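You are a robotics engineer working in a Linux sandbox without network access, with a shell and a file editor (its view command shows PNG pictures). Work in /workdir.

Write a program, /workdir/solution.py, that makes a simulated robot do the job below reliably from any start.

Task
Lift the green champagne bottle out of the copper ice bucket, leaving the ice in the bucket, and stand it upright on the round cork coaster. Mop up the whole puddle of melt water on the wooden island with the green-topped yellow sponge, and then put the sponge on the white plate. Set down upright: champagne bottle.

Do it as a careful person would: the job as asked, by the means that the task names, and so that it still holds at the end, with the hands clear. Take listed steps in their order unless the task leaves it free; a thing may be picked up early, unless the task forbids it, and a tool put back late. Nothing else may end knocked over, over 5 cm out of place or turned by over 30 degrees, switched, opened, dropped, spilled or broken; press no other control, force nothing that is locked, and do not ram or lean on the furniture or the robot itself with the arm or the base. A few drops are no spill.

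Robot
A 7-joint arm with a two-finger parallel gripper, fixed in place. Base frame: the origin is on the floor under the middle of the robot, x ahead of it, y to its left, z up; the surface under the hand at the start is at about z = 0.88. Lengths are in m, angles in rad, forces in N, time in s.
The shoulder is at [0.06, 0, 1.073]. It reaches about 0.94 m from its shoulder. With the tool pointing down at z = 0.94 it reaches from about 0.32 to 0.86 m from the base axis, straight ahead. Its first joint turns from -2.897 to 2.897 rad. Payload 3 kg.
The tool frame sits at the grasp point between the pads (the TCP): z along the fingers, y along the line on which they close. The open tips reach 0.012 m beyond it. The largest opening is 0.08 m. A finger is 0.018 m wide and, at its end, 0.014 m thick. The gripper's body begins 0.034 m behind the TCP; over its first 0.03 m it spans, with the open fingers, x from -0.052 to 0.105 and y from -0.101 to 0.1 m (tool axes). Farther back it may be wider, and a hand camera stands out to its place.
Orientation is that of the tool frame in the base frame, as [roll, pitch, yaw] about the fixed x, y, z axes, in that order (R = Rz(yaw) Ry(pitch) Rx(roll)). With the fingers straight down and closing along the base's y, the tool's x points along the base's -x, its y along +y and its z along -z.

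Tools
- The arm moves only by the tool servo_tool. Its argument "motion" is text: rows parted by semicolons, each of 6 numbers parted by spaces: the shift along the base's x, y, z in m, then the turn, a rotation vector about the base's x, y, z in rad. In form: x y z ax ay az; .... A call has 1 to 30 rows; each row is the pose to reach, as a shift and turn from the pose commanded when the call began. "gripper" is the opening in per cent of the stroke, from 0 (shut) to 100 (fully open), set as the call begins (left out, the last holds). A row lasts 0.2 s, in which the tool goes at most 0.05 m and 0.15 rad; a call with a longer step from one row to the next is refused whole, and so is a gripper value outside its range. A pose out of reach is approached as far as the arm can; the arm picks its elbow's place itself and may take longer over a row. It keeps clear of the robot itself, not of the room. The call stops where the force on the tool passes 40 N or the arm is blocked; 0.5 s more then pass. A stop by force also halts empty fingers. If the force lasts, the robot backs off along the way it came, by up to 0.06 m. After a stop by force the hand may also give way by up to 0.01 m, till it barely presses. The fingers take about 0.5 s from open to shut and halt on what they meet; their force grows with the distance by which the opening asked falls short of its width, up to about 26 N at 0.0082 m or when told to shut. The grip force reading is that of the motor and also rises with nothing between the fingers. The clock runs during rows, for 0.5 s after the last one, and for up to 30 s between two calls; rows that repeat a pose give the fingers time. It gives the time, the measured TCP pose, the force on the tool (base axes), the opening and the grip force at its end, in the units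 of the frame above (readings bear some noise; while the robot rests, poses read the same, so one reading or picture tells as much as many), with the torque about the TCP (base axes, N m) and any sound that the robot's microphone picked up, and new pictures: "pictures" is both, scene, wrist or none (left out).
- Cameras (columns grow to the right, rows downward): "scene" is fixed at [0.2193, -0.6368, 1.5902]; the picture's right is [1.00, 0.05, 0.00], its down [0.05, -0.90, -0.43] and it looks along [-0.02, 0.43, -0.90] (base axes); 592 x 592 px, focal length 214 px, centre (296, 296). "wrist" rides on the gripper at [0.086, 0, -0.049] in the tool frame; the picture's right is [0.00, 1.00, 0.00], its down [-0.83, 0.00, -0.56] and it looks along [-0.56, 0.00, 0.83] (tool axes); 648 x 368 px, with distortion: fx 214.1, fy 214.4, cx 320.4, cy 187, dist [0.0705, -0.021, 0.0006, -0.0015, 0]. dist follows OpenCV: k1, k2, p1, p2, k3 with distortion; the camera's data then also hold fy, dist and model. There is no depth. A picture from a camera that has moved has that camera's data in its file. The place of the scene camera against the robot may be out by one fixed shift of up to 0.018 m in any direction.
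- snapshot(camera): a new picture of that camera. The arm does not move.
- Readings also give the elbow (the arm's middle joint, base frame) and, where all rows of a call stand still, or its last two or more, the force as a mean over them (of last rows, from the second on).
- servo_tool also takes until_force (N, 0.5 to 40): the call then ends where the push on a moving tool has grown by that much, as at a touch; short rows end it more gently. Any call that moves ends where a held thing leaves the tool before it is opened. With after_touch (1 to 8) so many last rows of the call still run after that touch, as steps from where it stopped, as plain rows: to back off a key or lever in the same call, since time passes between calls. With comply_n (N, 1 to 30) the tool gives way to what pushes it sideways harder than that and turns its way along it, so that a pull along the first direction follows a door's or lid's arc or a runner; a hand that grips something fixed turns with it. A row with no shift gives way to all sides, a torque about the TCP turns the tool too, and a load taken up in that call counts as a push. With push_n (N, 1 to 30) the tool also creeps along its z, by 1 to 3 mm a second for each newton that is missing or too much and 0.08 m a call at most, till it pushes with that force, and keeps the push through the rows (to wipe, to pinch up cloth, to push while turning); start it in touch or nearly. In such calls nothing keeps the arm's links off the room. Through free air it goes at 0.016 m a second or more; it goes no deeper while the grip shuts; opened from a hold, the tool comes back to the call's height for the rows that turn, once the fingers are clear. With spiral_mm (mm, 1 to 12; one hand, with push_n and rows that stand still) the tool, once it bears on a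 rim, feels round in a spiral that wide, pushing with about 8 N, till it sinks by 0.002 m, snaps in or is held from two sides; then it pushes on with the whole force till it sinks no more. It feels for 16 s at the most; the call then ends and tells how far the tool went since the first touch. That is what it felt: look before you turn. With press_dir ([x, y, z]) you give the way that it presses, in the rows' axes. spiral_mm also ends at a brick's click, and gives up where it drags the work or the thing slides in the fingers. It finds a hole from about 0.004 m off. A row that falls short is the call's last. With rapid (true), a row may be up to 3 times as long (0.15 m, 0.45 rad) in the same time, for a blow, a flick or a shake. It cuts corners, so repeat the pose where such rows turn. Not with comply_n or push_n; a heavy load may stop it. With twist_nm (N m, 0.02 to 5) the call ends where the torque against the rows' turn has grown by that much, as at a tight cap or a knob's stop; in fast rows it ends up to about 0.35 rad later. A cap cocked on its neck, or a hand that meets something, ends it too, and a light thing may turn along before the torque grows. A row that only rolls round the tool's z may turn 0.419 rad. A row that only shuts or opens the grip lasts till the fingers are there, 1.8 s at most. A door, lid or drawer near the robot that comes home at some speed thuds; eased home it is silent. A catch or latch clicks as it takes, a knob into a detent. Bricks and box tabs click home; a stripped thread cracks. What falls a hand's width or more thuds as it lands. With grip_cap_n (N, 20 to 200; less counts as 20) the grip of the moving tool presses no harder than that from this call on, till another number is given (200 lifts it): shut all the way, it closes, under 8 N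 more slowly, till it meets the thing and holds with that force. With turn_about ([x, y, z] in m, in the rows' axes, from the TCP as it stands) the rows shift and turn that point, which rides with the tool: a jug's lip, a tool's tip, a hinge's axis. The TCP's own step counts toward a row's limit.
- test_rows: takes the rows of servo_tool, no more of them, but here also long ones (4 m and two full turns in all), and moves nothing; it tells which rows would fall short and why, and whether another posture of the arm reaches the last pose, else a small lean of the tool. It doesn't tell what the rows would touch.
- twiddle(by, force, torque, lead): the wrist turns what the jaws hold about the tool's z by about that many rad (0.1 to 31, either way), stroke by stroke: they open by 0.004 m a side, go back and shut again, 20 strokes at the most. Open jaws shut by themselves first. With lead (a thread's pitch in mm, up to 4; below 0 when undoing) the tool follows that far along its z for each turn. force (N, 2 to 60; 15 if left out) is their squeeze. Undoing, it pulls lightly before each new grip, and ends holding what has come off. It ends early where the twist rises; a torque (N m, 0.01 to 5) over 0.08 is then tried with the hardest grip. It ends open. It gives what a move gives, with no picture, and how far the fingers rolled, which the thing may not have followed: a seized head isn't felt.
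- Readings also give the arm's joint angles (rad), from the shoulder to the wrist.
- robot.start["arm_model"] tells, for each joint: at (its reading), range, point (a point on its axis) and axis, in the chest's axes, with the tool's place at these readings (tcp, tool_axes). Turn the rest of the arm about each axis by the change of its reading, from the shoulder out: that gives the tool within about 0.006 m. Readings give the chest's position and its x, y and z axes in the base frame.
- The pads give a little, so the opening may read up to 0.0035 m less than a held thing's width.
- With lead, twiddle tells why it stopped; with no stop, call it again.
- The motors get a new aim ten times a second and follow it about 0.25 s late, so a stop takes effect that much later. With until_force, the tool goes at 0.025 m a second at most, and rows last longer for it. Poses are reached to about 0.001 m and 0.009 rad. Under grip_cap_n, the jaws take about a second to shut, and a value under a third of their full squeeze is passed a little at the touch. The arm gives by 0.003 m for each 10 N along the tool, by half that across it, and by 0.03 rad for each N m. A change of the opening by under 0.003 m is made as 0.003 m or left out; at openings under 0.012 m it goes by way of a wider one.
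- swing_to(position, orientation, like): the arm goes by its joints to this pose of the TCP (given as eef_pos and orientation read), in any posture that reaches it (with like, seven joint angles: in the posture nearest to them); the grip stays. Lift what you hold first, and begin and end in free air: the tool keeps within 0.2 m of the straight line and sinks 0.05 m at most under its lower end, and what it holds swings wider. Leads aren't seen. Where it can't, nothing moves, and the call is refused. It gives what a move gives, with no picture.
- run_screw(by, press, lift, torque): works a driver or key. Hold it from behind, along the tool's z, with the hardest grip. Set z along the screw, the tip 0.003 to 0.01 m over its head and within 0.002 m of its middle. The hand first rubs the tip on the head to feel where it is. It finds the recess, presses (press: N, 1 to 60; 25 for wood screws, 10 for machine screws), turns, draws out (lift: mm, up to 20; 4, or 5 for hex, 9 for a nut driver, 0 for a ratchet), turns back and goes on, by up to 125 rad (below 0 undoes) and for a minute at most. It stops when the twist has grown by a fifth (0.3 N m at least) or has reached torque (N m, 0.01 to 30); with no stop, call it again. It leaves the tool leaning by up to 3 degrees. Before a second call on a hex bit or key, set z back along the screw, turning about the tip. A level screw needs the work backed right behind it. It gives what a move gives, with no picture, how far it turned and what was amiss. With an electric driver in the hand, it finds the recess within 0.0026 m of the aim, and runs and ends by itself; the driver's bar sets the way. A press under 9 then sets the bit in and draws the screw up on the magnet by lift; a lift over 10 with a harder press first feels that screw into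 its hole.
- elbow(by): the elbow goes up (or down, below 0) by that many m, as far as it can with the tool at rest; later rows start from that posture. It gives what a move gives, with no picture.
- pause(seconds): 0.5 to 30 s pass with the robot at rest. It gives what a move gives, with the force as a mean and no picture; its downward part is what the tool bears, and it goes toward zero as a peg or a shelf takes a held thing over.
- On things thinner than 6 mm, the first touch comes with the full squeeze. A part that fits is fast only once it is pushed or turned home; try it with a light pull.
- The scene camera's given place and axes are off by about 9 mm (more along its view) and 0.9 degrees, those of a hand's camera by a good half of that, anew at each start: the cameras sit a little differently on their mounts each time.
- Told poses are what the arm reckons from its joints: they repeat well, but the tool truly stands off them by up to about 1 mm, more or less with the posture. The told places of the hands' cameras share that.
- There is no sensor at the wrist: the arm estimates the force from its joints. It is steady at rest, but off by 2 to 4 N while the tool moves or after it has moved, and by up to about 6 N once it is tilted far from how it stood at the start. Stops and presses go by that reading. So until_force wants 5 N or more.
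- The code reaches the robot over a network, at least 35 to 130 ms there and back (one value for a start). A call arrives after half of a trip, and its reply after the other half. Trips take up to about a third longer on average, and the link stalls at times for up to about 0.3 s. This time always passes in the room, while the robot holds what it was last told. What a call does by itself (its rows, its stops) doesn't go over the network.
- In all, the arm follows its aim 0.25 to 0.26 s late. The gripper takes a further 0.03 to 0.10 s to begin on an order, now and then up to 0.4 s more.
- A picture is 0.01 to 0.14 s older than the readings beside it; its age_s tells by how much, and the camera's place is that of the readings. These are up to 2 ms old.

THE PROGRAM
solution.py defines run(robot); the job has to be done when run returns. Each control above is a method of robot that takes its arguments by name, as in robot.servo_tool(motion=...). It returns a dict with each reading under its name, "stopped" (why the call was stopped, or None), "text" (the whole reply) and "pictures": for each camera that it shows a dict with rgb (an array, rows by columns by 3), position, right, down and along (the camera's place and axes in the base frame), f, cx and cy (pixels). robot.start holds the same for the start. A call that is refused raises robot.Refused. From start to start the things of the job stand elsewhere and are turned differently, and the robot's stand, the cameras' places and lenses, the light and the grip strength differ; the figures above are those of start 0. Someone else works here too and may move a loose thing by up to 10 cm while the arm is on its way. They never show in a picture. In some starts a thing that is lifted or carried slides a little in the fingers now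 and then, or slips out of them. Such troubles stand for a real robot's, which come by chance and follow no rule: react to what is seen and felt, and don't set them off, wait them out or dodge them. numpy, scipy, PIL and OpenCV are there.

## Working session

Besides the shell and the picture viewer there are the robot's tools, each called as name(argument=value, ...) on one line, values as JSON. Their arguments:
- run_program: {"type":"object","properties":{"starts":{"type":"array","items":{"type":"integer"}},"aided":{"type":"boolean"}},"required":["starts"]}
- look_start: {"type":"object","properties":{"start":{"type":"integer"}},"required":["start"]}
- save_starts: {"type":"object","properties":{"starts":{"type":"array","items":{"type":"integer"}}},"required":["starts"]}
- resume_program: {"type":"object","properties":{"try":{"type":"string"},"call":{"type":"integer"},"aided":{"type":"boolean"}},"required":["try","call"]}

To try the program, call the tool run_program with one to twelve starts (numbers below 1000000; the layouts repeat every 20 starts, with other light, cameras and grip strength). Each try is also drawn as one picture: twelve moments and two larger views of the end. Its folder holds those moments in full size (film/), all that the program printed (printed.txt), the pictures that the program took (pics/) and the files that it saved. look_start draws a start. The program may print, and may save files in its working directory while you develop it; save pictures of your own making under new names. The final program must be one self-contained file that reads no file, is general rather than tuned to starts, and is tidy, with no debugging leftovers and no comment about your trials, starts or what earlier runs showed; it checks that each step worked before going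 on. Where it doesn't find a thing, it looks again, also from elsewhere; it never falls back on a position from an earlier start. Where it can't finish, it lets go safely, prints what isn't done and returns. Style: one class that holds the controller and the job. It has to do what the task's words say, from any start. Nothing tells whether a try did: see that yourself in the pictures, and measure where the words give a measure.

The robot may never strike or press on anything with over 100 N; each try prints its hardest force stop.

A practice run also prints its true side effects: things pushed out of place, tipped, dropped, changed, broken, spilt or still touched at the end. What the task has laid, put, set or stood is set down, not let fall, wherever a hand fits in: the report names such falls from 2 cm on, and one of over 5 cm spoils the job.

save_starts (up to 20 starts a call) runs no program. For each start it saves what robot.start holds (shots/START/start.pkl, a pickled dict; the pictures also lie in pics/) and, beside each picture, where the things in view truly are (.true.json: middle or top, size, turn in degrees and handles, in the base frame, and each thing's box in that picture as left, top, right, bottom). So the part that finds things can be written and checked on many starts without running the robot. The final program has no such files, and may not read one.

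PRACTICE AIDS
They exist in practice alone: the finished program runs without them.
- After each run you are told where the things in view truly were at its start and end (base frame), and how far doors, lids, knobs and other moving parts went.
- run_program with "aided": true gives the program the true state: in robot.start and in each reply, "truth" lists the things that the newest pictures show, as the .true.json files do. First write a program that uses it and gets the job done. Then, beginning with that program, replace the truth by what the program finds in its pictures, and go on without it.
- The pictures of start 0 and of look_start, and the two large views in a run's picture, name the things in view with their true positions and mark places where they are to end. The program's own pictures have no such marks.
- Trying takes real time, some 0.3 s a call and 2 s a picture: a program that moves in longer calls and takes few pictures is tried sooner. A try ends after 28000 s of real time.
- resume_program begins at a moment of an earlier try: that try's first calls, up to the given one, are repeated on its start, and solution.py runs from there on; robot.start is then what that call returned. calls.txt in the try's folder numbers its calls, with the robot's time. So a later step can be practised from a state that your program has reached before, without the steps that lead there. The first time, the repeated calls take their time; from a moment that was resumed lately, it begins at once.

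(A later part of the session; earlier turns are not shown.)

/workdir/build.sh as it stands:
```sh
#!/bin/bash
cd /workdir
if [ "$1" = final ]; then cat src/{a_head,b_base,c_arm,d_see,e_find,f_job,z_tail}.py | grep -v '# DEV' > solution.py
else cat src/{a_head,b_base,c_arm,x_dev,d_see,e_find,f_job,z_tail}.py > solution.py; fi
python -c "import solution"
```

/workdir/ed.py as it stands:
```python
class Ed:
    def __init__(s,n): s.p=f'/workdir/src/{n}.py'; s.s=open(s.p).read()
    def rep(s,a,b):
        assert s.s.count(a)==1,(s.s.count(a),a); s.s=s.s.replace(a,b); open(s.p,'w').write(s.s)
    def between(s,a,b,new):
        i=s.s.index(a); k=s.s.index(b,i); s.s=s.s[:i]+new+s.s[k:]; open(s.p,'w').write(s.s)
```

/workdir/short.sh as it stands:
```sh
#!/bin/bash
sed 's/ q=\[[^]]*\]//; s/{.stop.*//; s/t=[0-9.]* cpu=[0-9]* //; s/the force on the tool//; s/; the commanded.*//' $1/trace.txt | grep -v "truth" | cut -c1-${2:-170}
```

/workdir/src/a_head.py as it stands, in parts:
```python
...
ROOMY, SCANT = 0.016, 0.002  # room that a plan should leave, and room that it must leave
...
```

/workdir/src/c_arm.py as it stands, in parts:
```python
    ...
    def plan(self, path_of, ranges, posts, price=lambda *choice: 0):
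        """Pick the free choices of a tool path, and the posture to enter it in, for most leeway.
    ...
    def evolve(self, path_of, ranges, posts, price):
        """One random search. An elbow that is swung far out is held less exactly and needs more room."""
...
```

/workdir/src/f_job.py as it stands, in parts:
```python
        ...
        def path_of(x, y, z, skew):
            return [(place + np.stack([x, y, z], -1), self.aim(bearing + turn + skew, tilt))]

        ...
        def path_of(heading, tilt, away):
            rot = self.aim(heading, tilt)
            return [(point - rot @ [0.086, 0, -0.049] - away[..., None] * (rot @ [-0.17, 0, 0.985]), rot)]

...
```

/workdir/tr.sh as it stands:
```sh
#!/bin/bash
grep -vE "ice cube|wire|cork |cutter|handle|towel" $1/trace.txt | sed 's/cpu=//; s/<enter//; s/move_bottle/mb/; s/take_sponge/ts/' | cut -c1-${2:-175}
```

```bash
cd /workdir && ./short.sh runs/034_start414 150 | sed -n '/^rooms/,$p' | grep -vE "genexpr|scores|share"; ./tr.sh runs/034_start411 190 | sed -n '/^rooms/,$p' | grep -vE "genexpr|scores|share|peek|<mop"
```

```text
rooms 0.5 [0.057 0.019 0.02 ]
rooms 0.6 [0.06  0.02  0.017]
rooms 0.4 [0.056 0.017 0.021]
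rooms 0.7 [0.064 0.025 0.016]
rooms 0.85 [0.054 0.009 0.017]
rooms 0.25 [0.045 0.012 0.009]
enter 0.057 [-0.636 -0.012  0.013] [ 1.56  1.07 -1.12  1.27  0.44  1.41 -1.36]
  [52] swing<enter<take_sponge p=[0.6373 0.2909 1.0539] F=[0.8 -0.7 2.5] w=0.08 g=0.1 room=0.101  
  [53] swing<enter<take_sponge p=[0.5767 0.4355 1.0767] F=[0.1 -2.6 2.4] w=0.08 g=0.1 room=0.072  
  [54] swing<enter<take_sponge p=[0.5611 0.4845 0.9635] F=[2.1 0.2 0.3] w=0.08 g=0.0 room=0.063  
  [55] look<take_sponge p=[0.5614 0.4854 0.9639] F=[2.9 0.3 0.6] w=0.08 g=0.1 room=0.064  
  [56] glide<take_sponge p=[0.5599 0.486 0.904] F=[0.9 0.0 -1.8] w=0.08 g=0.0 room=0.056  
  [57] look<take_sponge p=[0.56 0.486 0.9041] F=[1.1 0.1 -1.8] w=0.08 g=0.0 room=0.056  
  [58] grip<take_sponge p=[0.5603 0.4861 0.905] F=[0.5 -1.0 0.8] w=0.0389 g=7.6 room=0.056 stopped in row 2: the held thing left the tool
  [59] glide<take_sponge p=[0.56 0.4857 0.9182] F=[-0.8 -0.6 -1.1] w=0.0394 g=7.0 room=0.056 stopped in row 2: the held thing left the tool
  [60] look<holds_sponge p=[0.5601 0.4857 0.9183] F=[-0.6 -0.7 -1.3] w=0.0394 g=6.9 room=0.056  
enter 0.019 [-3.048] [ 0.82  0.6  -0.6   1.57  0.38  1.59  0.03]
  [61] swing<enter<mop p=[0.5604 0.4591 1.0403] F=[1.8 -0.2 1.6] w=0.0394 g=7.2 room=0.063  
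  [62] swing<enter<mop p=[0.5873 0.3909 1.0316] F=[0.2 -1.4 1.6] w=0.0394 g=6.9 room=0.068  
  [63] swing<enter<mop p=[0.5999 0.217 0.9619] F=[0.3 -1.6 1.8] w=0.0394 g=7.0 room=0.053  
  [64] look<holds_sponge p=[0.5999 0.2171 0.962] F=[0.2 -1.1 1.1] w=0.0394 g=6.4 room=0.054  
  [82] glide<mop p=[0.5999 0.2173 0.9603] F=[1.6 -2.2 -0.4] w=0.0394 g=6.6 room=0.051  
  [83] look<holds_sponge p=[0.5999 0.2173 0.9602] F=[1.7 -2.2 -0.4] w=0.0394 g=5.8 room=0.051  
enter 0.077 [3.938 0.286 0.22 ] [ 0.79  0.67 -0.47  1.24  0.17  1.55 -0.45]
  [84] swing<enter<peek p=[0.6672 0.2871 1.027] F=[-1.2 -1.3 -0.1] w=0.0394 g=7.5 room=0.080  
  [85] look<peek p=[0.667 0.2869 1.027] F=[-0.6 -1.1 -0.3] w=0.0394 g=6.5 room=0.080  
enter 0.062 [-3.735  0.233  0.22 ] [ 0.6   0.43 -0.45  1.59  0.35  1.34  0.65]
  [86] swing<enter<peek p=[0.6733 0.1715 1.0321] F=[-0.7 -1.4 2.5] w=0.0394 g=6.7 room=0.064  
  [87] look<peek p=[0.6733 0.1714 1.0317] F=[-0.7 -0.3 3.1] w=0.0394 g=6.8 room=0.064  
   drops 0 0.019
  [88] look<holds_sponge p=[0.6733 0.1715 1.032] F=[-0.6 -0.2 3.2] w=0.0394 g=6.7 room=0.064  
enter 0.02 [-0.129  0.2    0.207 -0.038 -0.018] [ 1.43  1.39 -1.29  1.05  0.97  0.75 -2.36]
  [89] swing<enter<put_sponge_away p=[0.6514 0.2139 1.0258] F=[1.2 -2.5 2.4] w=0.0394 g=7.0 room=0.075  
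  [90] swing<enter<put_sponge_away p=[0.6613 0.3309 1.0179] F=[0.9 -1.7 0.9] w=0.0394 g=6.5 room=0.046  
  [91] swing<enter<put_sponge_away p=[0.5794 0.5308 1.1004] F=[0.2 0.6 0.0] w=0.0394 g=6.7 room=0.068  
  [92] swing<enter<put_sponge_away p=[0.6898 0.5913 0.9757] F=[0.9 0.1 -2.0] w=0.0394 g=7.4 room=0.026  
  [93] look<put_sponge_away p=[0.6899 0.5912 0.9756] F=[0.9 0.2 -1.8] w=0.0394 g=7.0 room=0.026  
plate seen [0.72918887 0.60538651 0.887     ]
  [94] glide<put_sponge_away p=[0.6907 0.5913 0.9252] F=[2.9 -1.2 0.8] w=0.0394 g=6.2 room=0.021  
  [95] look<put_sponge_away p=[0.6907 0.5913 0.9253] F=[2.8 -1.3 0.8] w=0.0394 g=6.6 room=0.021  
plate seen [0.72899227 0.60460356 0.887     ]
  [96] grip<lay_sponge p=[0.6898 0.5918 0.9252] F=[1.6 -1.6 -0.4] w=0.0792 g=0.1 room=0.022  
  [97] glide<lay_sponge p=[0.6905 0.5918 0.9751] F=[1.1 -1.8 -1.8] w=0.0792 g=0.0 room=0.025  
enter 0.067 [0.073 0.465 0.22 ] [ 1.57  1.25 -1.36  1.16  1.    1.09 -2.7 ]
  [98] swing<enter<peek p=[0.6105 0.5956 1.0153] F=[0.6 -1.9 0.6] w=0.0792 g=0.1 room=0.072  
  [99] look<peek p=[0.6104 0.5955 1.0151] F=[0.5 -2.7 1.0] w=0.0792 g=0.1 room=0.072  
plate seen [0.73102905 0.60464709 0.887     ]
   sponge 0.8870000000000174 [0.0943 0.0654] [0.698 0.597]
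rooms 0.5 [0.012 0.007 0.007]
rooms 0.6 [0.015 0.01  0.006]
rooms 0.4 [0.018 0.004 0.007]
rooms 0.7 [0.019 0.011 0.007]
rooms 0.85 [0.041 0.026 0.009]
rooms 0.25 [ 0.019 -0.006  0.006]
enter 0.04 [-0.835 -0.123 -0.05 ] [-0.    0.6   0.07  1.69 -1.55  0.01 -1.69]
  [65] t=188.9 163 swing<ts p=[0.6933 -0.145 1.0136] F=[-0.3 0.7 0.6] w=0.0799 g=0.0 q=[0.39 0.55 -0.71 1.57 0.18 1.28 -0.12] room=0.078  
  [66] t=190.5 163 swing<ts p=[0.7179 -0.147 1.0234] F=[0.3 -0.9 0.2] w=0.0799 g=0.0 q=[0.27 0.44 -0.48 1.67 -0.14 1.02 -0.72] room=0.095  
  [67] t=192.3 163 swing<ts p=[0.8154 -0.0646 1.0084] F=[-1.4 -2.5 0.4] w=0.0799 g=0.0 q=[0.13 0.52 -0.21 1.68 -0.85 0.52 -1.21] room=0.062  
  [68] t=194.0 163 swing<ts p=[0.801 0.1282 0.9635] F=[0.2 -2.2 -1.1] w=0.0799 g=0.1 q=[0.01 0.6 0.05 1.7 -1.53 0.01 -1.71] room=0.042  
  [69] t=194.8 163 look<ts p=[0.801 0.1279 0.9633] F=[0.6 -2.6 -0.6] w=0.0799 g=0.1 q=[0.01 0.6 0.05 1.7 -1.53 0.01 -1.71] room=0.042  
  [70] t=197.0 163 glide<ts p=[0.8005 0.1273 0.9048] F=[-2.4 -0.8 -1.8] w=0.0799 g=0.1 q=[0.0 0.72 0.08 1.58 -1.98 0.03 -1.27] room=0.039  
  [71] t=197.8 163 look<ts p=[0.8005 0.1274 0.9049] F=[-2.4 -0.9 -1.8] w=0.0799 g=0.1 q=[0.0 0.72 0.08 1.58 -1.98 0.03 -1.27] room=0.039  
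  [72] t=199.7 163 grip<ts p=[0.8003 0.1273 0.9057] F=[0.1 -2.5 0.4] w=0.0399 g=7.0 q=[-0.0 0.72 0.08 1.58 -1.98 0.03 -1.26] room=0.039  
  [73] t=201.4 163 glide<ts p=[0.8015 0.1277 0.9628] F=[-1.3 -2.0 -3.4] w=0.0399 g=6.5 q=[0.05 0.6 0.0 1.69 -1.53 -0.01 -1.69] room=0.042  
  [74] t=202.2 163 look<holds_sponge p=[0.8015 0.1278 0.9627] F=[-1.2 -2.1 -3.4] w=0.0399 g=6.2 q=[0.05 0.6 0.0 1.69 -1.54 -0.01 -1.69] room=0.042  
enter 0.026 [-2.95] [-0.06  0.44  0.    1.77 -0.19  1.77 -0.21]
  [79] t=212.1 166 look<holds_sponge p=[0.5319 -0.0705 0.9623] F=[1.9 2.4 0.7] w=0.0399 g=6.4 q=[-0.07 0.44 0.01 1.77 -0.2 1.76 -0.2] room=0.052  
  [98] t=247.0 166 look<holds_sponge p=[0.5323 -0.0697 0.9607] F=[0.0 -0.1 0.1] w=0.0399 g=6.6 q=[-0.05 0.44 -0.0 1.77 -0.19 1.77 -0.2] room=0.053  
enter 0.092 [-3.217  0.306  0.22 ] [-0.06  0.3  -0.08  1.74  0.    1.4  -0.07]
enter 0.054 [2.112 0.498 0.22 ] [-0.35  0.35 -0.08  1.73  0.3   1.48  0.51]
   drops 0 0.017
  [103] t=252.9 167 look<holds_sponge p=[0.5945 -0.1765 1.0044] F=[1.5 1.5 -0.7] w=0.0399 g=5.9 q=[-0.34 0.35 -0.09 1.74 0.3 1.48 0.5] room=0.054  
enter 0.003 [ 0.006 -0.2   -0.25  -0.035 -0.01 ] [-0.02  0.76 -0.12  1.45 -0.24  0.27 -3.1 ]
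  [104] t=261.2 173 swing<put_sponge_away p=[0.6321 -0.1606 1.011] F=[0.0 0.5 -1.7] w=0.0399 g=6.6 q=[-0.28 0.32 0.0 1.75 0.01 1.29 -0.58] room=0.065  
  [105] t=264.1 173 swing<put_sponge_away p=[0.7 -0.1019 1.0079] F=[-1.1 -1.6 -0.6] w=0.0399 g=6.7 q=[-0.13 0.31 0.0 1.86 -0.2 0.88 -2.15] room=0.078  
  [106] t=266.2 173 swing<put_sponge_away p=[0.8873 -0.0901 0.9773] F=[-1.0 -0.1 -0.8] w=0.0399 g=6.7 q=[-0.05 0.76 -0.09 1.44 -0.3 0.28 -3.06] room=0.016  
  [107] t=267.0 173 look<put_sponge_away p=[0.887 -0.0901 0.9768] F=[0.2 -0.5 -1.1] w=0.0399 g=5.7 q=[-0.05 0.76 -0.09 1.44 -0.3 0.28 -3.06] room=0.016  
plate seen [ 0.92170694 -0.10494467  0.887     ]
  [108] t=269.5 173 glide<put_sponge_away p=[0.887 -0.0903 0.9259] F=[-0.3 -1.0 -0.3] w=0.0399 g=6.4 q=[-0.04 0.84 -0.11 1.44 -0.32 0.2 -3.02] room=0.000  
  [109] t=270.3 173 look<put_sponge_away p=[0.887 -0.0902 0.9262] F=[-0.2 -1.0 -0.4] w=0.0399 g=6.4 q=[-0.04 0.84 -0.11 1.44 -0.32 0.2 -3.02] room=0.000  
plate seen [ 0.92135769 -0.10499686  0.887     ]
  [110] t=272.4 173 grip<lay_sponge p=[0.887 -0.0903 0.9262] F=[-0.2 -1.1 -0.2] w=0.0799 g=0.1 q=[-0.04 0.84 -0.11 1.44 -0.32 0.2 -3.02] room=0.000  
  [111] t=274.4 173 glide<lay_sponge p=[0.8865 -0.0899 0.9771] F=[-1.7 -2.1 -3.6] w=0.0799 g=0.1 q=[-0.06 0.76 -0.07 1.45 -0.32 0.28 -3.05] room=0.014  
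enter 0.07 [-0.297  0.301  0.22 ] [ 0.03  0.6  -0.16  1.4   0.04  0.85 -2.95]
plate seen [ 0.92140142 -0.10463776  0.887     ]
   sponge 0.8870000000000183 [0.0945 0.0645] [ 0.886 -0.099]
```

```bash
cd /workdir && python - <<'E'
from ed import Ed
e=Ed('c_arm')
e.rep('''        best = SimpleNamespace(room=-1)
        for enough in [ROOMY] * 3 + [ROOMY / 2] * 12:
            best = max(best, self.evolve(path_of, ranges, posts, price), key=lambda plan: plan.room)
            if best.room > enough:
                break
        return best
''','''        plans = []
        for enough in [2 * ROOMY] + [ROOMY] * 2 + [ROOMY / 2] * 12:
            plans.append(self.evolve(path_of, ranges, posts, price))
            best = max(plans, key=lambda plan: (min(plan.room, 0.75 * ROOMY), -plan.cost))
            if best.room > enough:
                break
        return best
''')
e.rep("best = SimpleNamespace(room=-1)\n","best = SimpleNamespace(room=-1, cost=np.inf)\n")
e.rep('''SimpleNamespace(room=room[top], joints=joints[top], choice=choices[top],
                                   path=path_of(*choices[top]))''','''SimpleNamespace(room=room[top], cost=cost[top], joints=joints[top],
                                   choice=choices[top], path=path_of(*choices[top]))''')
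E
./build.sh
```

```text
(no output)
```

run_program(starts=[52004,73005,18010,91016,64017,27019,35000,46013,88011,12014,59009,70008])

```text
start 52004: the program ran to its end; ended at 237 s after 105 calls; force stops 0; side effects: none; picture: runs/035_start52004/film.png
truly, at the start (base frame, m): champagne bottle middle [0.679, -0.085, 1.12], turned 135.0 degrees; coaster middle [0.455, 0.057, 0.883], turned -7.0 degrees; sponge middle [0.497, 0.535, 0.896]; side plate middle [0.701, 0.485, 0.89], turned 19.0 degrees; foil hood middle [0.682, -0.08, 1.273], turned 135.0 degrees; right bucket ring handle middle [0.603, 0.006, 1.033], turned to 0.1 degrees (shut 0.0, open 150.0); copper ice bucket middle [0.683, -0.086, 0.993], turned 131.0 degrees
truly, at the end (base frame, m): champagne bottle middle [0.457, 0.06, 1.036], turned 140.0 degrees; coaster middle [0.455, 0.056, 0.883], turned -7.0 degrees; sponge middle [0.698, 0.473, 0.902]; side plate middle [0.701, 0.485, 0.89], turned 19.0 degrees; fringed hand towel middle [0.817, 0.119, 0.893], its own corners [[1.003, 0.076, 0.882], [1.0, 0.072, 0.886], [0.987, 0.071, 0.894], [0.989, 0.072, 0.898]], 15% lying open; champagne flute middle [0.371, 0.409, 1.023], turned 135.0 degrees; foil cutter middle [0.433, 0.218, 0.886], turned -65.0 degrees; champagne flute middle [0.344, 0.294, 1.023], turned 135.0 degrees; foil cutter jaw middle [0.404, 0.209, 0.886], turned to -0.0 degrees (shut 0.0, open 22.0)
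truly, parts that move: right bucket ring handle turns from 0 (shut) to 150 (open) degrees: 0.1 at the start, 0.1 to 0.1 on the way, 0.1 at the end; left bucket ring handle turns from 0 (shut) to 150 (open) degrees: -0.1 at the start, -0.1 to -0.1 on the way, -0.1 at the end; foil cutter jaw turns from 0 (shut) to 22 (open) degrees: -0 at the start, -0 to -0 on the way, -0 at the end
All done.

start 73005: the program ran to its end; ended at 288 s after 134 calls; force stops 0; side effects: harm booked: foil torn (champagne, law fizz: 0 to 1); ice was pushed out of place; picture: runs/035_start73005/film.png
truly, at the start (base frame, m): champagne bottle middle [0.64, 0.37, 1.12], turned 180.0 degrees; coaster middle [0.404, 0.35, 0.883], turned 96.0 degrees; sponge middle [0.014, 0.658, 0.896]; side plate middle [0.285, 0.855, 0.89], turned 75.0 degrees; champagne flute middle [0.074, 0.502, 1.023], turned 180.0 degrees; champagne flute middle [0.136, 0.401, 1.023], turned 180.0 degrees
truly, at the end (base frame, m): champagne bottle middle [0.406, 0.342, 1.036], turned 177.0 degrees; coaster middle [0.404, 0.35, 0.883], turned 96.0 degrees; sponge middle [0.279, 0.832, 0.903]; side plate middle [0.285, 0.855, 0.89], turned 75.0 degrees; champagne flute middle [0.074, 0.502, 1.023], turned 180.0 degrees; fringed hand towel middle [0.593, 0.611, 0.893], its own corners [[0.756, 0.712, 0.882], [0.756, 0.708, 0.886], [0.748, 0.698, 0.894], [0.749, 0.7, 0.898]], 15% lying open; foil cutter middle [0.252, 0.41, 0.886], turned -20.0 degrees; champagne flute middle [0.136, 0.401, 1.023], turned 180.0 degrees; foil cutter jaw middle [0.238, 0.383, 0.886], turned to -0.0 degrees (shut 0.0, open 22.0); right bucket ring handle middle [0.522, 0.38, 1.033], turned to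 0.1 degrees (shut 0.0, open 150.0)
truly, parts that move: right bucket ring handle turns from 0 (shut) to 150 (open) degrees: 0.1 at the start, 0.1 to 0.1 on the way, 0.1 at the end; foil cutter jaw turns from 0 (shut) to 22 (open) degrees: -0 at the start, -0 to -0 on the way, -0 at the end
Heard: pop
All done.

start 18010: the program ran to its end; ended at 268 s after 119 calls; force stops 0; side effects: none; picture: runs/035_start18010/film.png
truly, at the start (base frame, m): champagne bottle middle [0.59, 0.37, 1.12], turned -180.0 degrees; coaster middle [0.328, 0.298, 0.883], turned 17.0 degrees; sponge middle [0.292, 0.668, 0.896]; side plate middle [0.078, 0.804, 0.89], turned 39.0 degrees; foil hood middle [0.589, 0.376, 1.273], turned -180.0 degrees; right bucket ring handle middle [0.472, 0.38, 1.033], turned to 0.1 degrees (shut 0.0, open 150.0); copper ice bucket middle [0.593, 0.372, 0.993], turned 176.0 degrees; ice cube middle [0.657, 0.374, 0.948], turned -145.0 degrees
truly, at the end (base frame, m): champagne bottle middle [0.326, 0.298, 1.036], turned 178.0 degrees; coaster middle [0.328, 0.298, 0.883], turned 17.0 degrees; sponge middle [0.097, 0.794, 0.903]; side plate middle [0.078, 0.804, 0.89], turned 39.0 degrees; champagne flute middle [0.023, 0.502, 1.023], turned -180.0 degrees; champagne flute middle [0.085, 0.401, 1.023], turned -180.0 degrees; foil cutter middle [0.202, 0.41, 0.886], turned -20.0 degrees; foil cutter jaw middle [0.188, 0.384, 0.886], turned to -0.0 degrees (shut 0.0, open 22.0); fringed hand towel middle [0.543, 0.612, 0.893], its own corners [[0.706, 0.713, 0.882], [0.706, 0.708, 0.886], [0.698, 0.699, 0.894], [0.698, 0.7, 0.898]], 15% lying open
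truly, parts that move: right bucket ring handle turns from 0 (shut) to 150 (open) degrees: 0.1 at the start, 0.1 to 0.1 on the way, 0.1 at the end; left bucket ring handle turns from 0 (shut) to 150 (open) degrees: -0.1 at the start, -0.1 to -0.1 on the way, -0.1 at the end; foil cutter jaw turns from 0 (shut) to 22 (open) degrees: -0 at the start, -0 to -0 on the way, -0 at the end
All done.

start 91016: the program ran to its end; ended at 256 s after 105 calls; force stops 0; side effects: none; picture: runs/035_start91016/film.png
truly, at the start (base frame, m): champagne bottle middle [0.679, -0.155, 1.12], turned 135.0 degrees; coaster middle [0.482, -0.021, 0.883], turned -127.0 degrees; sponge middle [0.389, 0.52, 0.896]; side plate middle [0.723, 0.592, 0.89], turned -50.0 degrees; champagne flute middle [0.344, 0.223, 1.023], turned 135.0 degrees; champagne flute middle [0.371, 0.338, 1.023], turned 135.0 degrees; foil cutter middle [0.433, 0.147, 0.886], turned -65.0 degrees; foil cutter jaw middle [0.404, 0.138, 0.886], turned to -0.0 degrees (shut 0.0, open 22.0); right bucket ring handle middle [0.603, -0.065, 1.033], turned to 0.1 degrees (shut 0.0, open 150.0)
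truly, at the end (base frame, m): champagne bottle middle [0.482, -0.016, 1.036], turned 132.0 degrees; coaster middle [0.481, -0.021, 0.883], turned -127.0 degrees; sponge middle [0.709, 0.566, 0.904]; side plate middle [0.723, 0.592, 0.89], turned -50.0 degrees; champagne flute middle [0.371, 0.338, 1.023], turned 135.0 degrees; champagne flute middle [0.344, 0.223, 1.023], turned 135.0 degrees
truly, parts that move: foil cutter jaw turns from 0 (shut) to 22 (open) degrees: -0 at the start, -0 to -0 on the way, -0 at the end; right bucket ring handle turns from 0 (shut) to 150 (open) degrees: 0.1 at the start, 0.1 to 0.1 on the way, 0.1 at the end
All done.

start 64017: the program ran to its end; ended at 290 s after 132 calls; force stops 0; side effects: none; picture: runs/035_start64017/film.png
truly, at the start (base frame, m): champagne bottle middle [0.64, 0.42, 1.12], turned 180.0 degrees; coaster middle [0.417, 0.366, 0.883], turned -34.0 degrees; sponge middle [0.368, 0.743, 0.896]; side plate middle [0.154, 0.883, 0.89], turned 48.0 degrees; champagne flute middle [0.136, 0.451, 1.023], turned 180.0 degrees; champagne flute middle [0.074, 0.552, 1.023], turned 180.0 degrees; foil cutter middle [0.252, 0.46, 0.886], turned -20.0 degrees
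truly, at the end (base frame, m): champagne bottle middle [0.415, 0.37, 1.036], turned -176.0 degrees; coaster middle [0.417, 0.366, 0.883], turned -34.0 degrees; sponge middle [0.129, 0.911, 0.908]; side plate middle [0.147, 0.955, 0.89], turned 55.0 degrees; champagne flute middle [0.074, 0.552, 1.023], turned 180.0 degrees; champagne flute middle [0.136, 0.451, 1.023], turned 180.0 degrees; foil cutter middle [0.252, 0.46, 0.886], turned -20.0 degrees
truly, parts that move: right bucket ring handle turns from 0 (shut) to 150 (open) degrees: 0.1 at the start, 0.1 to 0.1 on the way, 0.1 at the end; foil cutter jaw turns from 0 (shut) to 22 (open) degrees: -0 at the start, -0 to -0 on the way, -0 at the end
All done.

start 27019: the program ran to its end; ended at 263 s after 103 calls; force stops 0; side effects: none; picture: runs/035_start27019/film.png
truly, at the start (base frame, m): champagne bottle middle [0.371, -0.39, 1.12], turned 90.0 degrees; coaster middle [0.307, -0.137, 0.883], turned 23.0 degrees; sponge middle [0.702, 0.253, 0.896]; side plate middle [0.939, -0.099, 0.89], turned -65.0 degrees; foil hood middle [0.376, -0.389, 1.273], turned 90.0 degrees; right bucket ring handle middle [0.381, -0.272, 1.033], turned to 0.1 degrees (shut 0.0, open 150.0); copper ice bucket middle [0.372, -0.393, 0.993], turned 86.0 degrees; ice cube middle [0.361, -0.328, 0.948], turned -168.0 degrees; ice cube middle [0.329, -0.351, 0.948], turned -168.0 degrees; ice cube middle [0.351, -0.383, 0.948], turned -170.0 degrees; ice cube middle [0.404, -0.337, 0.944], turned 155.0 degrees; ice cube middle [0.31, -0.391, 0.936], turned 99.0 degrees; ice cube middle [0.355, -0.418, 0.948], turned -170.0 degrees; ice cube middle [0.321, -0.427, 0.948], turned -170.0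 degrees; ice cube middle [0.374, -0.457, 0.948], turned 125.0 degrees; ice cube middle [0.389, -0.374, 0.905], turned 127.0 degrees
truly, at the end (base frame, m): champagne bottle middle [0.306, -0.137, 1.036], turned 84.0 degrees; coaster middle [0.307, -0.137, 0.883], turned 23.0 degrees; sponge middle [0.931, -0.106, 0.902]; side plate middle [0.939, -0.099, 0.89], turned -65.0 degrees; fringed hand towel middle [0.612, -0.343, 0.893], its own corners [[0.713, -0.505, 0.882], [0.708, -0.506, 0.886], [0.699, -0.497, 0.894], [0.7, -0.498, 0.898]], 15% lying open; champagne flute middle [0.502, 0.177, 1.023], turned 90.0 degrees; foil cutter middle [0.41, -0.002, 0.886], turned -110.0 degrees
truly, parts that move: right bucket ring handle turns from 0 (shut) to 150 (open) degrees: 0.1 at the start, 0.1 to 0.1 on the way, 0.1 at the end; foil cutter jaw turns from 0 (shut) to 22 (open) degrees: -0 at the start, -0 to -0 on the way, -0 at the end; right island drawer slides from 0 (shut) to 330 (open) mm: 0 at the start, 0 to 0 on the way, 0 at the end; left island drawer slides from 0 (shut) to 330 (open) mm: 0 at the start, 0 to 0 on the way, 0 at the end
All done.

start 35000: the program ran to its end; ended at 245 s after 105 calls; force stops 0; side effects: none; picture: runs/035_start35000/film.png
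truly, at the start (base frame, m): champagne bottle middle [-0.014, -0.538, 1.12], turned 45.0 degrees; coaster middle [0.095, -0.327, 0.883], turned -130.0 degrees; sponge middle [0.533, -0.352, 0.896]; side plate middle [0.595, -0.728, 0.89], turned -110.0 degrees; foil hood middle [-0.01, -0.541, 1.273], turned 45.0 degrees; right bucket ring handle middle [0.077, -0.461, 1.033], turned to 0.1 degrees (shut 0.0, open 150.0); copper ice bucket middle [-0.015, -0.541, 0.993], turned 41.0 degrees; ice cube middle [-0.016, -0.481, 0.948], turned 146.0 degrees; ice cube middle [0.023, -0.487, 0.948], turned 146.0 degrees; ice cube middle [-0.023, -0.519, 0.948], turned 145.0 degrees; ice cube middle [0.047, -0.524, 0.944], turned 110.0 degrees; ice cube middle [-0.057, -0.496, 0.936], turned 54.0 degrees; ice cube middle [-0.076, -0.529, 0.948], turned 145.0 degrees; ice cube middle [-0.044, -0.546, 0.948], turned 145.0 degrees; ice cube middle [-0.008, -0.559, 0.948], turned 141.0 degrees; ice cube middle [-0.059, -0.587, 0.948], turned 80.0 degrees
truly, at the end (base frame, m): champagne bottle middle [0.096, -0.329, 1.036], turned 47.0 degrees; coaster middle [0.095, -0.327, 0.883], turned -130.0 degrees; sponge middle [0.605, -0.71, 0.903]; side plate middle [0.595, -0.728, 0.89], turned -111.0 degrees; fringed hand towel middle [0.19, -0.675, 0.893], its own corners [[0.146, -0.862, 0.882], [0.143, -0.858, 0.886], [0.142, -0.846, 0.894], [0.143, -0.847, 0.898]], 15% lying open; champagne flute middle [0.48, -0.23, 1.023], turned 45.0 degrees; foil cutter middle [0.288, -0.292, 0.886], turned -155.0 degrees
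truly, parts that move: right bucket ring handle turns from 0 (shut) to 150 (open) degrees: 0.1 at the start, 0.1 to 0.1 on the way, 0.1 at the end; left bucket ring handle turns from 0 (shut) to 150 (open) degrees: -0.1 at the start, -0.1 to -0.1 on the way, -0.1 at the end; foil cutter jaw turns from 0 (shut) to 22 (open) degrees: -0 at the start, -0 to -0 on the way, -0 at the end
All done.

start 46013: the program ran to its end; ended at 420 s after 169 calls; force stops 0; side effects: none; picture: runs/035_start46013/film.png
truly, at the start (base frame, m): champagne bottle middle [0.59, 0.42, 1.12], turned 180.0 degrees; coaster middle [0.313, 0.442, 0.883], turned 86.0 degrees; sponge middle [0.339, 0.771, 0.896]; side plate middle [0.145, 0.908, 0.89], turned 112.0 degrees; champagne flute middle [0.024, 0.552, 1.023], turned 180.0 degrees; champagne flute middle [0.086, 0.451, 1.023], turned 180.0 degrees
truly, at the end (base frame, m): champagne bottle middle [0.315, 0.45, 1.036], turned -174.0 degrees; coaster middle [0.313, 0.442, 0.883], turned 86.0 degrees; sponge middle [0.16, 0.895, 0.903]; side plate middle [0.145, 0.908, 0.89], turned 112.0 degrees; champagne flute middle [0.024, 0.552, 1.023], turned 180.0 degrees; champagne flute middle [0.086, 0.451, 1.023], turned 180.0 degrees; foil cutter middle [0.202, 0.46, 0.886], turned -20.0 degrees; foil hood middle [0.314, 0.455, 1.189], turned -174.0 degrees; foil cutter jaw middle [0.188, 0.434, 0.886], turned to -0.0 degrees (shut 0.0, open 22.0)
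truly, parts that move: right bucket ring handle turns from 0 (shut) to 150 (open) degrees: 0.1 at the start, 0.1 to 0.1 on the way, 0.1 at the end; left bucket ring handle turns from 0 (shut) to 150 (open) degrees: -0.1 at the start, -0.1 to -0.1 on the way, -0.1 at the end; foil cutter jaw turns from 0 (shut) to 22 (open) degrees: -0 at the start, -0 to -0 on the way, -0 at the end
All done.

start 88011: the program ran to its end; ended at 263 s after 105 calls; force stops 0; side effects: none; picture: runs/035_start88011/film.png
truly, at the start (base frame, m): champagne bottle middle [0.37, -0.39, 1.12], turned 90.0 degrees; coaster middle [0.411, -0.152, 0.883], turned 171.0 degrees; sponge middle [0.802, 0.128, 0.896]; side plate middle [0.922, -0.104, 0.89], turned 61.0 degrees; foil hood middle [0.376, -0.389, 1.273], turned 90.0 degrees; right bucket ring handle middle [0.38, -0.272, 1.033], turned to 0.1 degrees (shut 0.0, open 150.0); copper ice bucket middle [0.372, -0.393, 0.993], turned 86.0 degrees; ice cube middle [0.329, -0.351, 0.948], turned -169.0 degrees; ice cube middle [0.36, -0.328, 0.948], turned -169.0 degrees; ice cube middle [0.351, -0.383, 0.948], turned -170.0 degrees; ice cube middle [0.404, -0.337, 0.944], turned 155.0 degrees; ice cube middle [0.31, -0.391, 0.936], turned 99.0 degrees; ice cube middle [0.321, -0.427, 0.948], turned -170.0 degrees; ice cube middle [0.355, -0.418, 0.948], turned -170.0 degrees
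truly, at the end (base frame, m): champagne bottle middle [0.41, -0.149, 1.036], turned 72.0 degrees; coaster middle [0.411, -0.152, 0.883], turned 171.0 degrees; sponge middle [0.901, -0.096, 0.902]; side plate middle [0.922, -0.104, 0.89], turned 61.0 degrees; fringed hand towel middle [0.612, -0.343, 0.893], its own corners [[0.713, -0.506, 0.882], [0.708, -0.506, 0.886], [0.699, -0.498, 0.894], [0.7, -0.498, 0.898]], 15% lying open; champagne flute middle [0.502, 0.177, 1.023], turned 90.0 degrees; foil cutter middle [0.41, -0.002, 0.886], turned -110.0 degrees
truly, parts that move: right bucket ring handle turns from 0 (shut) to 150 (open) degrees: 0.1 at the start, 0.1 to 0.1 on the way, 0.1 at the end; foil cutter jaw turns from 0 (shut) to 22 (open) degrees: -0 at the start, -0 to -0 on the way, -0 at the end; right island drawer slides from 0 (shut) to 330 (open) mm: 0 at the start, 0 to 0 on the way, 0 at the end; left island drawer slides from 0 (shut) to 330 (open) mm: 0 at the start, 0 to 0 on the way, 0 at the end
All done.

start 12014: the program ran to its end; ended at 253 s after 105 calls; force stops 0; side effects: none; picture: runs/035_start12014/film.png
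truly, at the start (base frame, m): champagne bottle middle [0.715, -0.12, 1.12], turned 135.0 degrees; coaster middle [0.436, 0.085, 0.883], turned 43.0 degrees; sponge middle [0.561, 0.487, 0.896]; side plate middle [0.73, 0.606, 0.89], turned 117.0 degrees; foil hood middle [0.717, -0.116, 1.273], turned 135.0 degrees; right bucket ring handle middle [0.638, -0.03, 1.033], turned to 0.1 degrees (shut 0.0, open 150.0); copper ice bucket middle [0.718, -0.121, 0.993], turned 131.0 degrees
truly, at the end (base frame, m): champagne bottle middle [0.442, 0.085, 1.036], turned 130.0 degrees; coaster middle [0.435, 0.085, 0.883], turned 43.0 degrees; sponge middle [0.709, 0.601, 0.903]; side plate middle [0.73, 0.606, 0.89], turned 117.0 degrees; champagne flute middle [0.407, 0.374, 1.023], turned 135.0 degrees; champagne flute middle [0.379, 0.258, 1.023], turned 135.0 degrees; foil cutter middle [0.468, 0.182, 0.886], turned -65.0 degrees
truly, parts that move: right bucket ring handle turns from 0 (shut) to 150 (open) degrees: 0.1 at the start, 0.1 to 0.1 on the way, 0.1 at the end; left bucket ring handle turns from 0 (shut) to 150 (open) degrees: -0.1 at the start, -0.1 to -0.1 on the way, -0.1 at the end; foil cutter jaw turns from 0 (shut) to 22 (open) degrees: -0 at the start, -0 to -0 on the way, -0 at the end
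All done.

start 59009: the program ran to its end; ended at 257 s after 103 calls; force stops 0; side effects: none; picture: runs/035_start59009/film.png
truly, at the start (base frame, m): champagne bottle middle [0.42, -0.59, 1.12], turned 90.0 degrees; coaster middle [0.439, -0.309, 0.883], turned -174.0 degrees; sponge middle [0.672, 0.082, 0.896]; side plate middle [0.946, -0.137, 0.89], turned 56.0 degrees; champagne flute middle [0.451, -0.085, 1.023], turned 90.0 degrees; champagne flute middle [0.552, -0.023, 1.023], turned 90.0 degrees; foil cutter jaw middle [0.434, -0.188, 0.886], turned to -0.0 degrees (shut 0.0, open 22.0); foil cutter middle [0.46, -0.202, 0.886], turned -110.0 degrees
truly, at the end (base frame, m): champagne bottle middle [0.441, -0.31, 1.036], turned 84.0 degrees; sponge middle [0.931, -0.126, 0.902]; side plate middle [0.946, -0.137, 0.89], turned 55.0 degrees; champagne flute middle [0.552, -0.023, 1.023], turned 90.0 degrees; champagne flute middle [0.451, -0.085, 1.023], turned 90.0 degrees
truly, parts that move: foil cutter jaw turns from 0 (shut) to 22 (open) degrees: -0 at the start, -0 to -0 on the way, -0 at the end; right bucket ring handle turns from 0 (shut) to 150 (open) degrees: 0.1 at the start, 0.1 to 0.1 on the way, 0.1 at the end; left bucket ring handle turns from 0 (shut) to 150 (open) degrees: -0.1 at the start, -0.1 to -0.1 on the way, -0.1 at the end; right island drawer slides from 0 (shut) to 330 (open) mm: 0 at the start, 0 to 0 on the way, 0 at the end
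All done.

start 70008: the program ran to its end; ended at 238 s after 107 calls; force stops 0; side effects: none; picture: runs/035_start70008/film.png
truly, at the start (base frame, m): champagne bottle middle [0.54, 0.37, 1.12], turned -180.0 degrees; coaster middle [0.317, 0.388, 0.883], turned -156.0 degrees; sponge middle [0.242, 0.659, 0.896]; side plate middle [0.158, 0.875, 0.89], turned -155.0 degrees; champagne flute middle [-0.027, 0.502, 1.023], turned -180.0 degrees; champagne flute middle [0.035, 0.401, 1.023], turned -180.0 degrees; foil cutter middle [0.152, 0.41, 0.886], turned -20.0 degrees; foil cutter jaw middle [0.138, 0.384, 0.886], turned to -0.0 degrees (shut 0.0, open 22.0)
truly, at the end (base frame, m): champagne bottle middle [0.319, 0.388, 1.036], turned -158.0 degrees; coaster middle [0.317, 0.388, 0.883], turned -156.0 degrees; sponge middle [0.156, 0.858, 0.902]; side plate middle [0.158, 0.875, 0.89], turned -155.0 degrees; champagne flute middle [-0.027, 0.502, 1.023], turned -180.0 degrees; foil cutter middle [0.152, 0.41, 0.886], turned -20.0 degrees; champagne flute middle [0.035, 0.401, 1.023], turned -180.0 degrees; fringed hand towel middle [0.493, 0.612, 0.893], its own corners [[0.656, 0.713, 0.882], [0.656, 0.708, 0.886], [0.648, 0.699, 0.894], [0.648, 0.7, 0.898]], 15% lying open; foil cutter jaw middle [0.138, 0.384, 0.886], turned to -0.0 degrees (shut 0.0, open 22.0); foil hood middle [0.316, 0.392, 1.189], turned -158.0 degrees
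truly, parts that move: foil cutter jaw turns from 0 (shut) to 22 (open) degrees: -0 at the start, -0 to -0 on the way, -0 at the end; right bucket ring handle turns from 0 (shut) to 150 (open) degrees: 0.1 at the start, 0.1 to 0.1 on the way, 0.1 at the end
All done.
```

```bash
cd /workdir; python summ.py 035; ./tr.sh runs/035_start73005 260 | sed 's/ q=\[[^]]*\]//' | grep -E "mb|reach|set_down|leave_b|found bottle" | grep -vE "swing" | head -24; ./tr.sh runs/023_start214 260 | sed 's/ q=\[[^]]*\]//' | grep -E "mb|carry|set_down|leave_b|found bottle" | grep -vE "swing" | head -12
```

```text
12014 G23.3 357 342 337 319 | room (0.02, 83) enter 0.016 | surveys 2 drops ['607', '0'] share 1.0 1.0 1.0 1.0 1.0 1.0 1.0 | All done.
18010 G30.4 360 341 337 | room (0.016, 89) enter 0.019 | surveys 2 drops ['911', '0'] share 1.0 1.0 1.0 1.0 1.0 1.0 1.0 | All done.
27019 G32.1 341 337 323 | room (0.013, 95) enter 0.01 | surveys 2 drops ['993', '0'] share 1.0 1.0 1.0 1.0 1.0 1.0 1.0 | All done.
35000 G24.3 346 337 324 | room (0.012, 97) enter 0.012 | surveys 2 drops ['1044', '0'] share 1.0 1.0 1.0 1.0 1.0 1.0 1.0 | All done.
46013 G36.0 360 350 347 356 353 360 356 | room (0.004, 134) enter 0.005 | surveys 4 drops ['514', '0'] share 1.0 1.0 1.0 1.0 1.0 1.0 1.0 [127]glide:stopped in row 4: the held thing left the tool; the commande | All done.
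52004 G30.0 346 337 327 | room (0.033, 26) enter 0.032 | surveys 2 drops ['737', '0'] share 1.0 1.0 1.0 1.0 1.0 1.0 1.0 [65]glide:stopped in row 4: the held thing left the tool; the commande | All done.
59009 G37.6 335 316 304 | room (0.015, 71) enter 0.014 | surveys 2 drops ['997', '0'] share 1.0 1.0 1.0 1.0 1.0 1.0 1.0 | All done.
64017 G30.8 347 340 339 328 | room (0.01, 124) enter 0.009 | surveys 3 drops ['670', '0'] share 1.0 1.0 1.0 1.0 1.0 1.0 1.0 1.0 1.0 | All done.
70008 G29.0 354 340 | room (0.018, 63) enter 0.025 | surveys 2 drops ['958', '0'] share 1.0 1.0 1.0 1.0 1.0 1.0 1.0 | All done.
73005 G24.4 343 331 343 347 218 | room (0.029, 129) enter 0.027 | surveys 3 drops ['775', '0'] share 1.0 1.0 1.0 1.0 1.0 1.0 1.0 [52]glide:{'heard': 'pop'} [52]heard': 'pop'} | Heard: pop / All done.
88011 G25.1 354 337 327 329 322 | room (0.015, 96) enter 0.008 | surveys 2 drops ['1278', '0'] share 1.0 1.0 1.0 1.0 1.0 1.0 1.0 | All done.
91016 G43.8 357 343 | room (0.017, 98) enter 0.019 | surveys 2 drops ['956', '0'] share 1.0 1.0 1.0 1.0 1.0 1.0 1.0 | All done.
found bottle [0.641, 0.368, 0.97]
  [19] t=56.2 30 look<mb p=[0.6244 0.2848 1.2236] F=[-3.4 0.4 3.3] w=0.08 g=0.1 room=0.085  
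  [20] t=57.1 30 look<mb p=[0.6244 0.2847 1.2236] F=[-3.6 0.5 3.5] w=0.08 g=0.0 room=0.085  
  [21] t=61.0 30 glide<mb p=[0.6446 0.3869 1.1943] F=[-3.6 -0.2 2.6] w=0.08 g=0.1 room=0.035  
  [22] t=62.8 30 grip<mb p=[0.6444 0.3874 1.1946] F=[-3.4 1.0 2.6] w=0.0343 g=24.4 room=0.035  
  [23] t=67.2 30 glide<mb p=[0.6368 0.3481 1.2249] F=[-3.7 2.2 6.1] w=0.0331 g=23.6 room=0.049  
  [24] t=69.2 30 grip<leave_bottle p=[0.6367 0.3476 1.2217] F=[-3.8 1.3 3.1] w=0.08 g=0.1 room=0.047  
  [25] t=71.0 30 glide<leave_bottle p=[0.6297 0.3125 1.2204] F=[-4.3 2.1 1.7] w=0.08 g=0.1 room=0.054  
  [26] t=73.0 30 glide<leave_bottle p=[0.6273 0.298 1.365] F=[-5.0 0.4 1.6] w=0.08 g=0.0 room=0.133  
found bottle [0.635, 0.341, 0.97]
  [46] t=117.1 46 look<mb p=[0.615 0.2582 1.2237] F=[-3.8 0.0 2.3] w=0.08 g=0.0 room=0.102  
  [47] t=117.9 46 look<mb p=[0.615 0.2582 1.2237] F=[-3.7 -0.1 2.2] w=0.08 g=0.1 room=0.102  
  [48] t=121.8 47 glide<mb p=[0.6392 0.3598 1.1938] F=[-4.4 -0.6 3.1] w=0.08 g=0.1 room=0.034  
  [49] t=123.8 47 grip<mb p=[0.6392 0.3607 1.1942] F=[-4.2 0.4 1.4] w=0.0343 g=24.5 room=0.035  
  [50] t=128.2 47 glide<mb p=[0.6304 0.3199 1.2207] F=[-4.0 2.0 -9.1] w=0.0347 g=23.9 room=0.051  
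  [51] t=132.4 47 glide<reach p=[0.6299 0.3204 1.3867] F=[-4.3 0.7 -12.9] w=0.032 g=24.1 room=0.133  
  [52] t=137.6 47 glide<reach p=[0.4002 0.327 1.3899] F=[-3.6 1.9 -12.7] w=0.0218 g=24.1 room=0.062  {'heard': 'pop'}
  [53] t=141.9 47 glide<reach p=[0.3993 0.322 1.2093] F=[-3.6 -0.6 -12.8] w=0.0218 g=24.2 room=0.053  
  [54] t=145.1 47 glide<reach p=[0.3991 0.3221 1.164] F=[-2.3 1.7 -9.3] w=0.0218 g=24.2 room=0.046  
  [56] t=147.2 47 glide<set_down p=[0.3992 0.3221 1.164] F=[-2.5 2.5 -3.6] w=0.0218 g=23.9 room=0.047  
  [57] t=148.6 47 glide<set_down p=[0.3986 0.3214 1.1684] F=[-2.7 2.0 -13.0] w=0.0218 g=23.4 room=0.047  
  [58] t=151.2 47 glide<set_down p=[0.4065 0.3528 1.1697] F=[-2.6 0.7 -12.3] w=0.0218 g=23.8 room=0.061  
  [59] t=152.0 47 set_down<mb p=[0.4071 0.3524 1.1675] F=[-2.8 0.9 -12.4] w=0.0218 g=24.0 room=0.060  
  [60] t=152.8 47 set_down<mb p=[0.4072 0.3521 1.1662] F=[-2.5 0.6 -12.6] w=0.0218 g=23.9 room=0.060  
found bottle [0.714, -0.117, 0.97]
  [19] t=58.8 44 look<mb p=[0.685 -0.1963 1.2241] F=[-1.0 0.3 -2.0] w=0.0799 g=0.1 room=0.083  
  [20] t=59.8 44 look<mb p=[0.685 -0.1963 1.2241] F=[-1.0 0.4 -2.0] w=0.0799 g=0.1 room=0.083  
  [21] t=63.7 44 glide<mb p=[0.7217 -0.0999 1.194] F=[-3.4 -1.5 -2.7] w=0.0799 g=0.0 room=0.033  
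  [22] t=65.7 44 grip<mb p=[0.7218 -0.0995 1.194] F=[-3.2 -0.5 -2.5] w=0.0355 g=38.0 room=0.033  
  [23] t=70.1 44 glide<mb p=[0.7079 -0.1379 1.2206] F=[-3.3 -0.4 -20.0] w=0.0363 g=37.4 room=0.048  
  [24] t=74.1 44 glide<carry p=[0.7074 -0.1371 1.3783] F=[-1.5 -1.3 -5.0] w=0.0292 g=38.1 room=0.108  {'heard': 'pop'}
  [25] t=80.7 44 glide<carry p=[0.4625 0.039 1.3934] F=[-2.1 -0.4 -2.5] w=0.0285 g=37.6 room=0.063  
  [26] t=82.5 44 glide<carry p=[0.4278 0.0636 1.3967] F=[-3.2 -1.0 -2.8] w=0.0281 g=38.4 room=0.035  
  [27] t=87.5 44 glide<carry p=[0.4284 0.0629 1.1837] F=[-2.3 -0.2 -1.7] w=0.0281 g=37.7 room=0.050  
  [28] t=90.2 44 glide<carry p=[0.4283 0.0627 1.1477] F=[-2.9 0.1 -3.9] w=0.0281 g=38.0 room=0.047  
  [30] t=93.0 44 glide<carry p=[0.4276 0.0632 1.1836] F=[-1.9 0.2 -4.7] w=0.0281 g=37.9 room=0.050  
```

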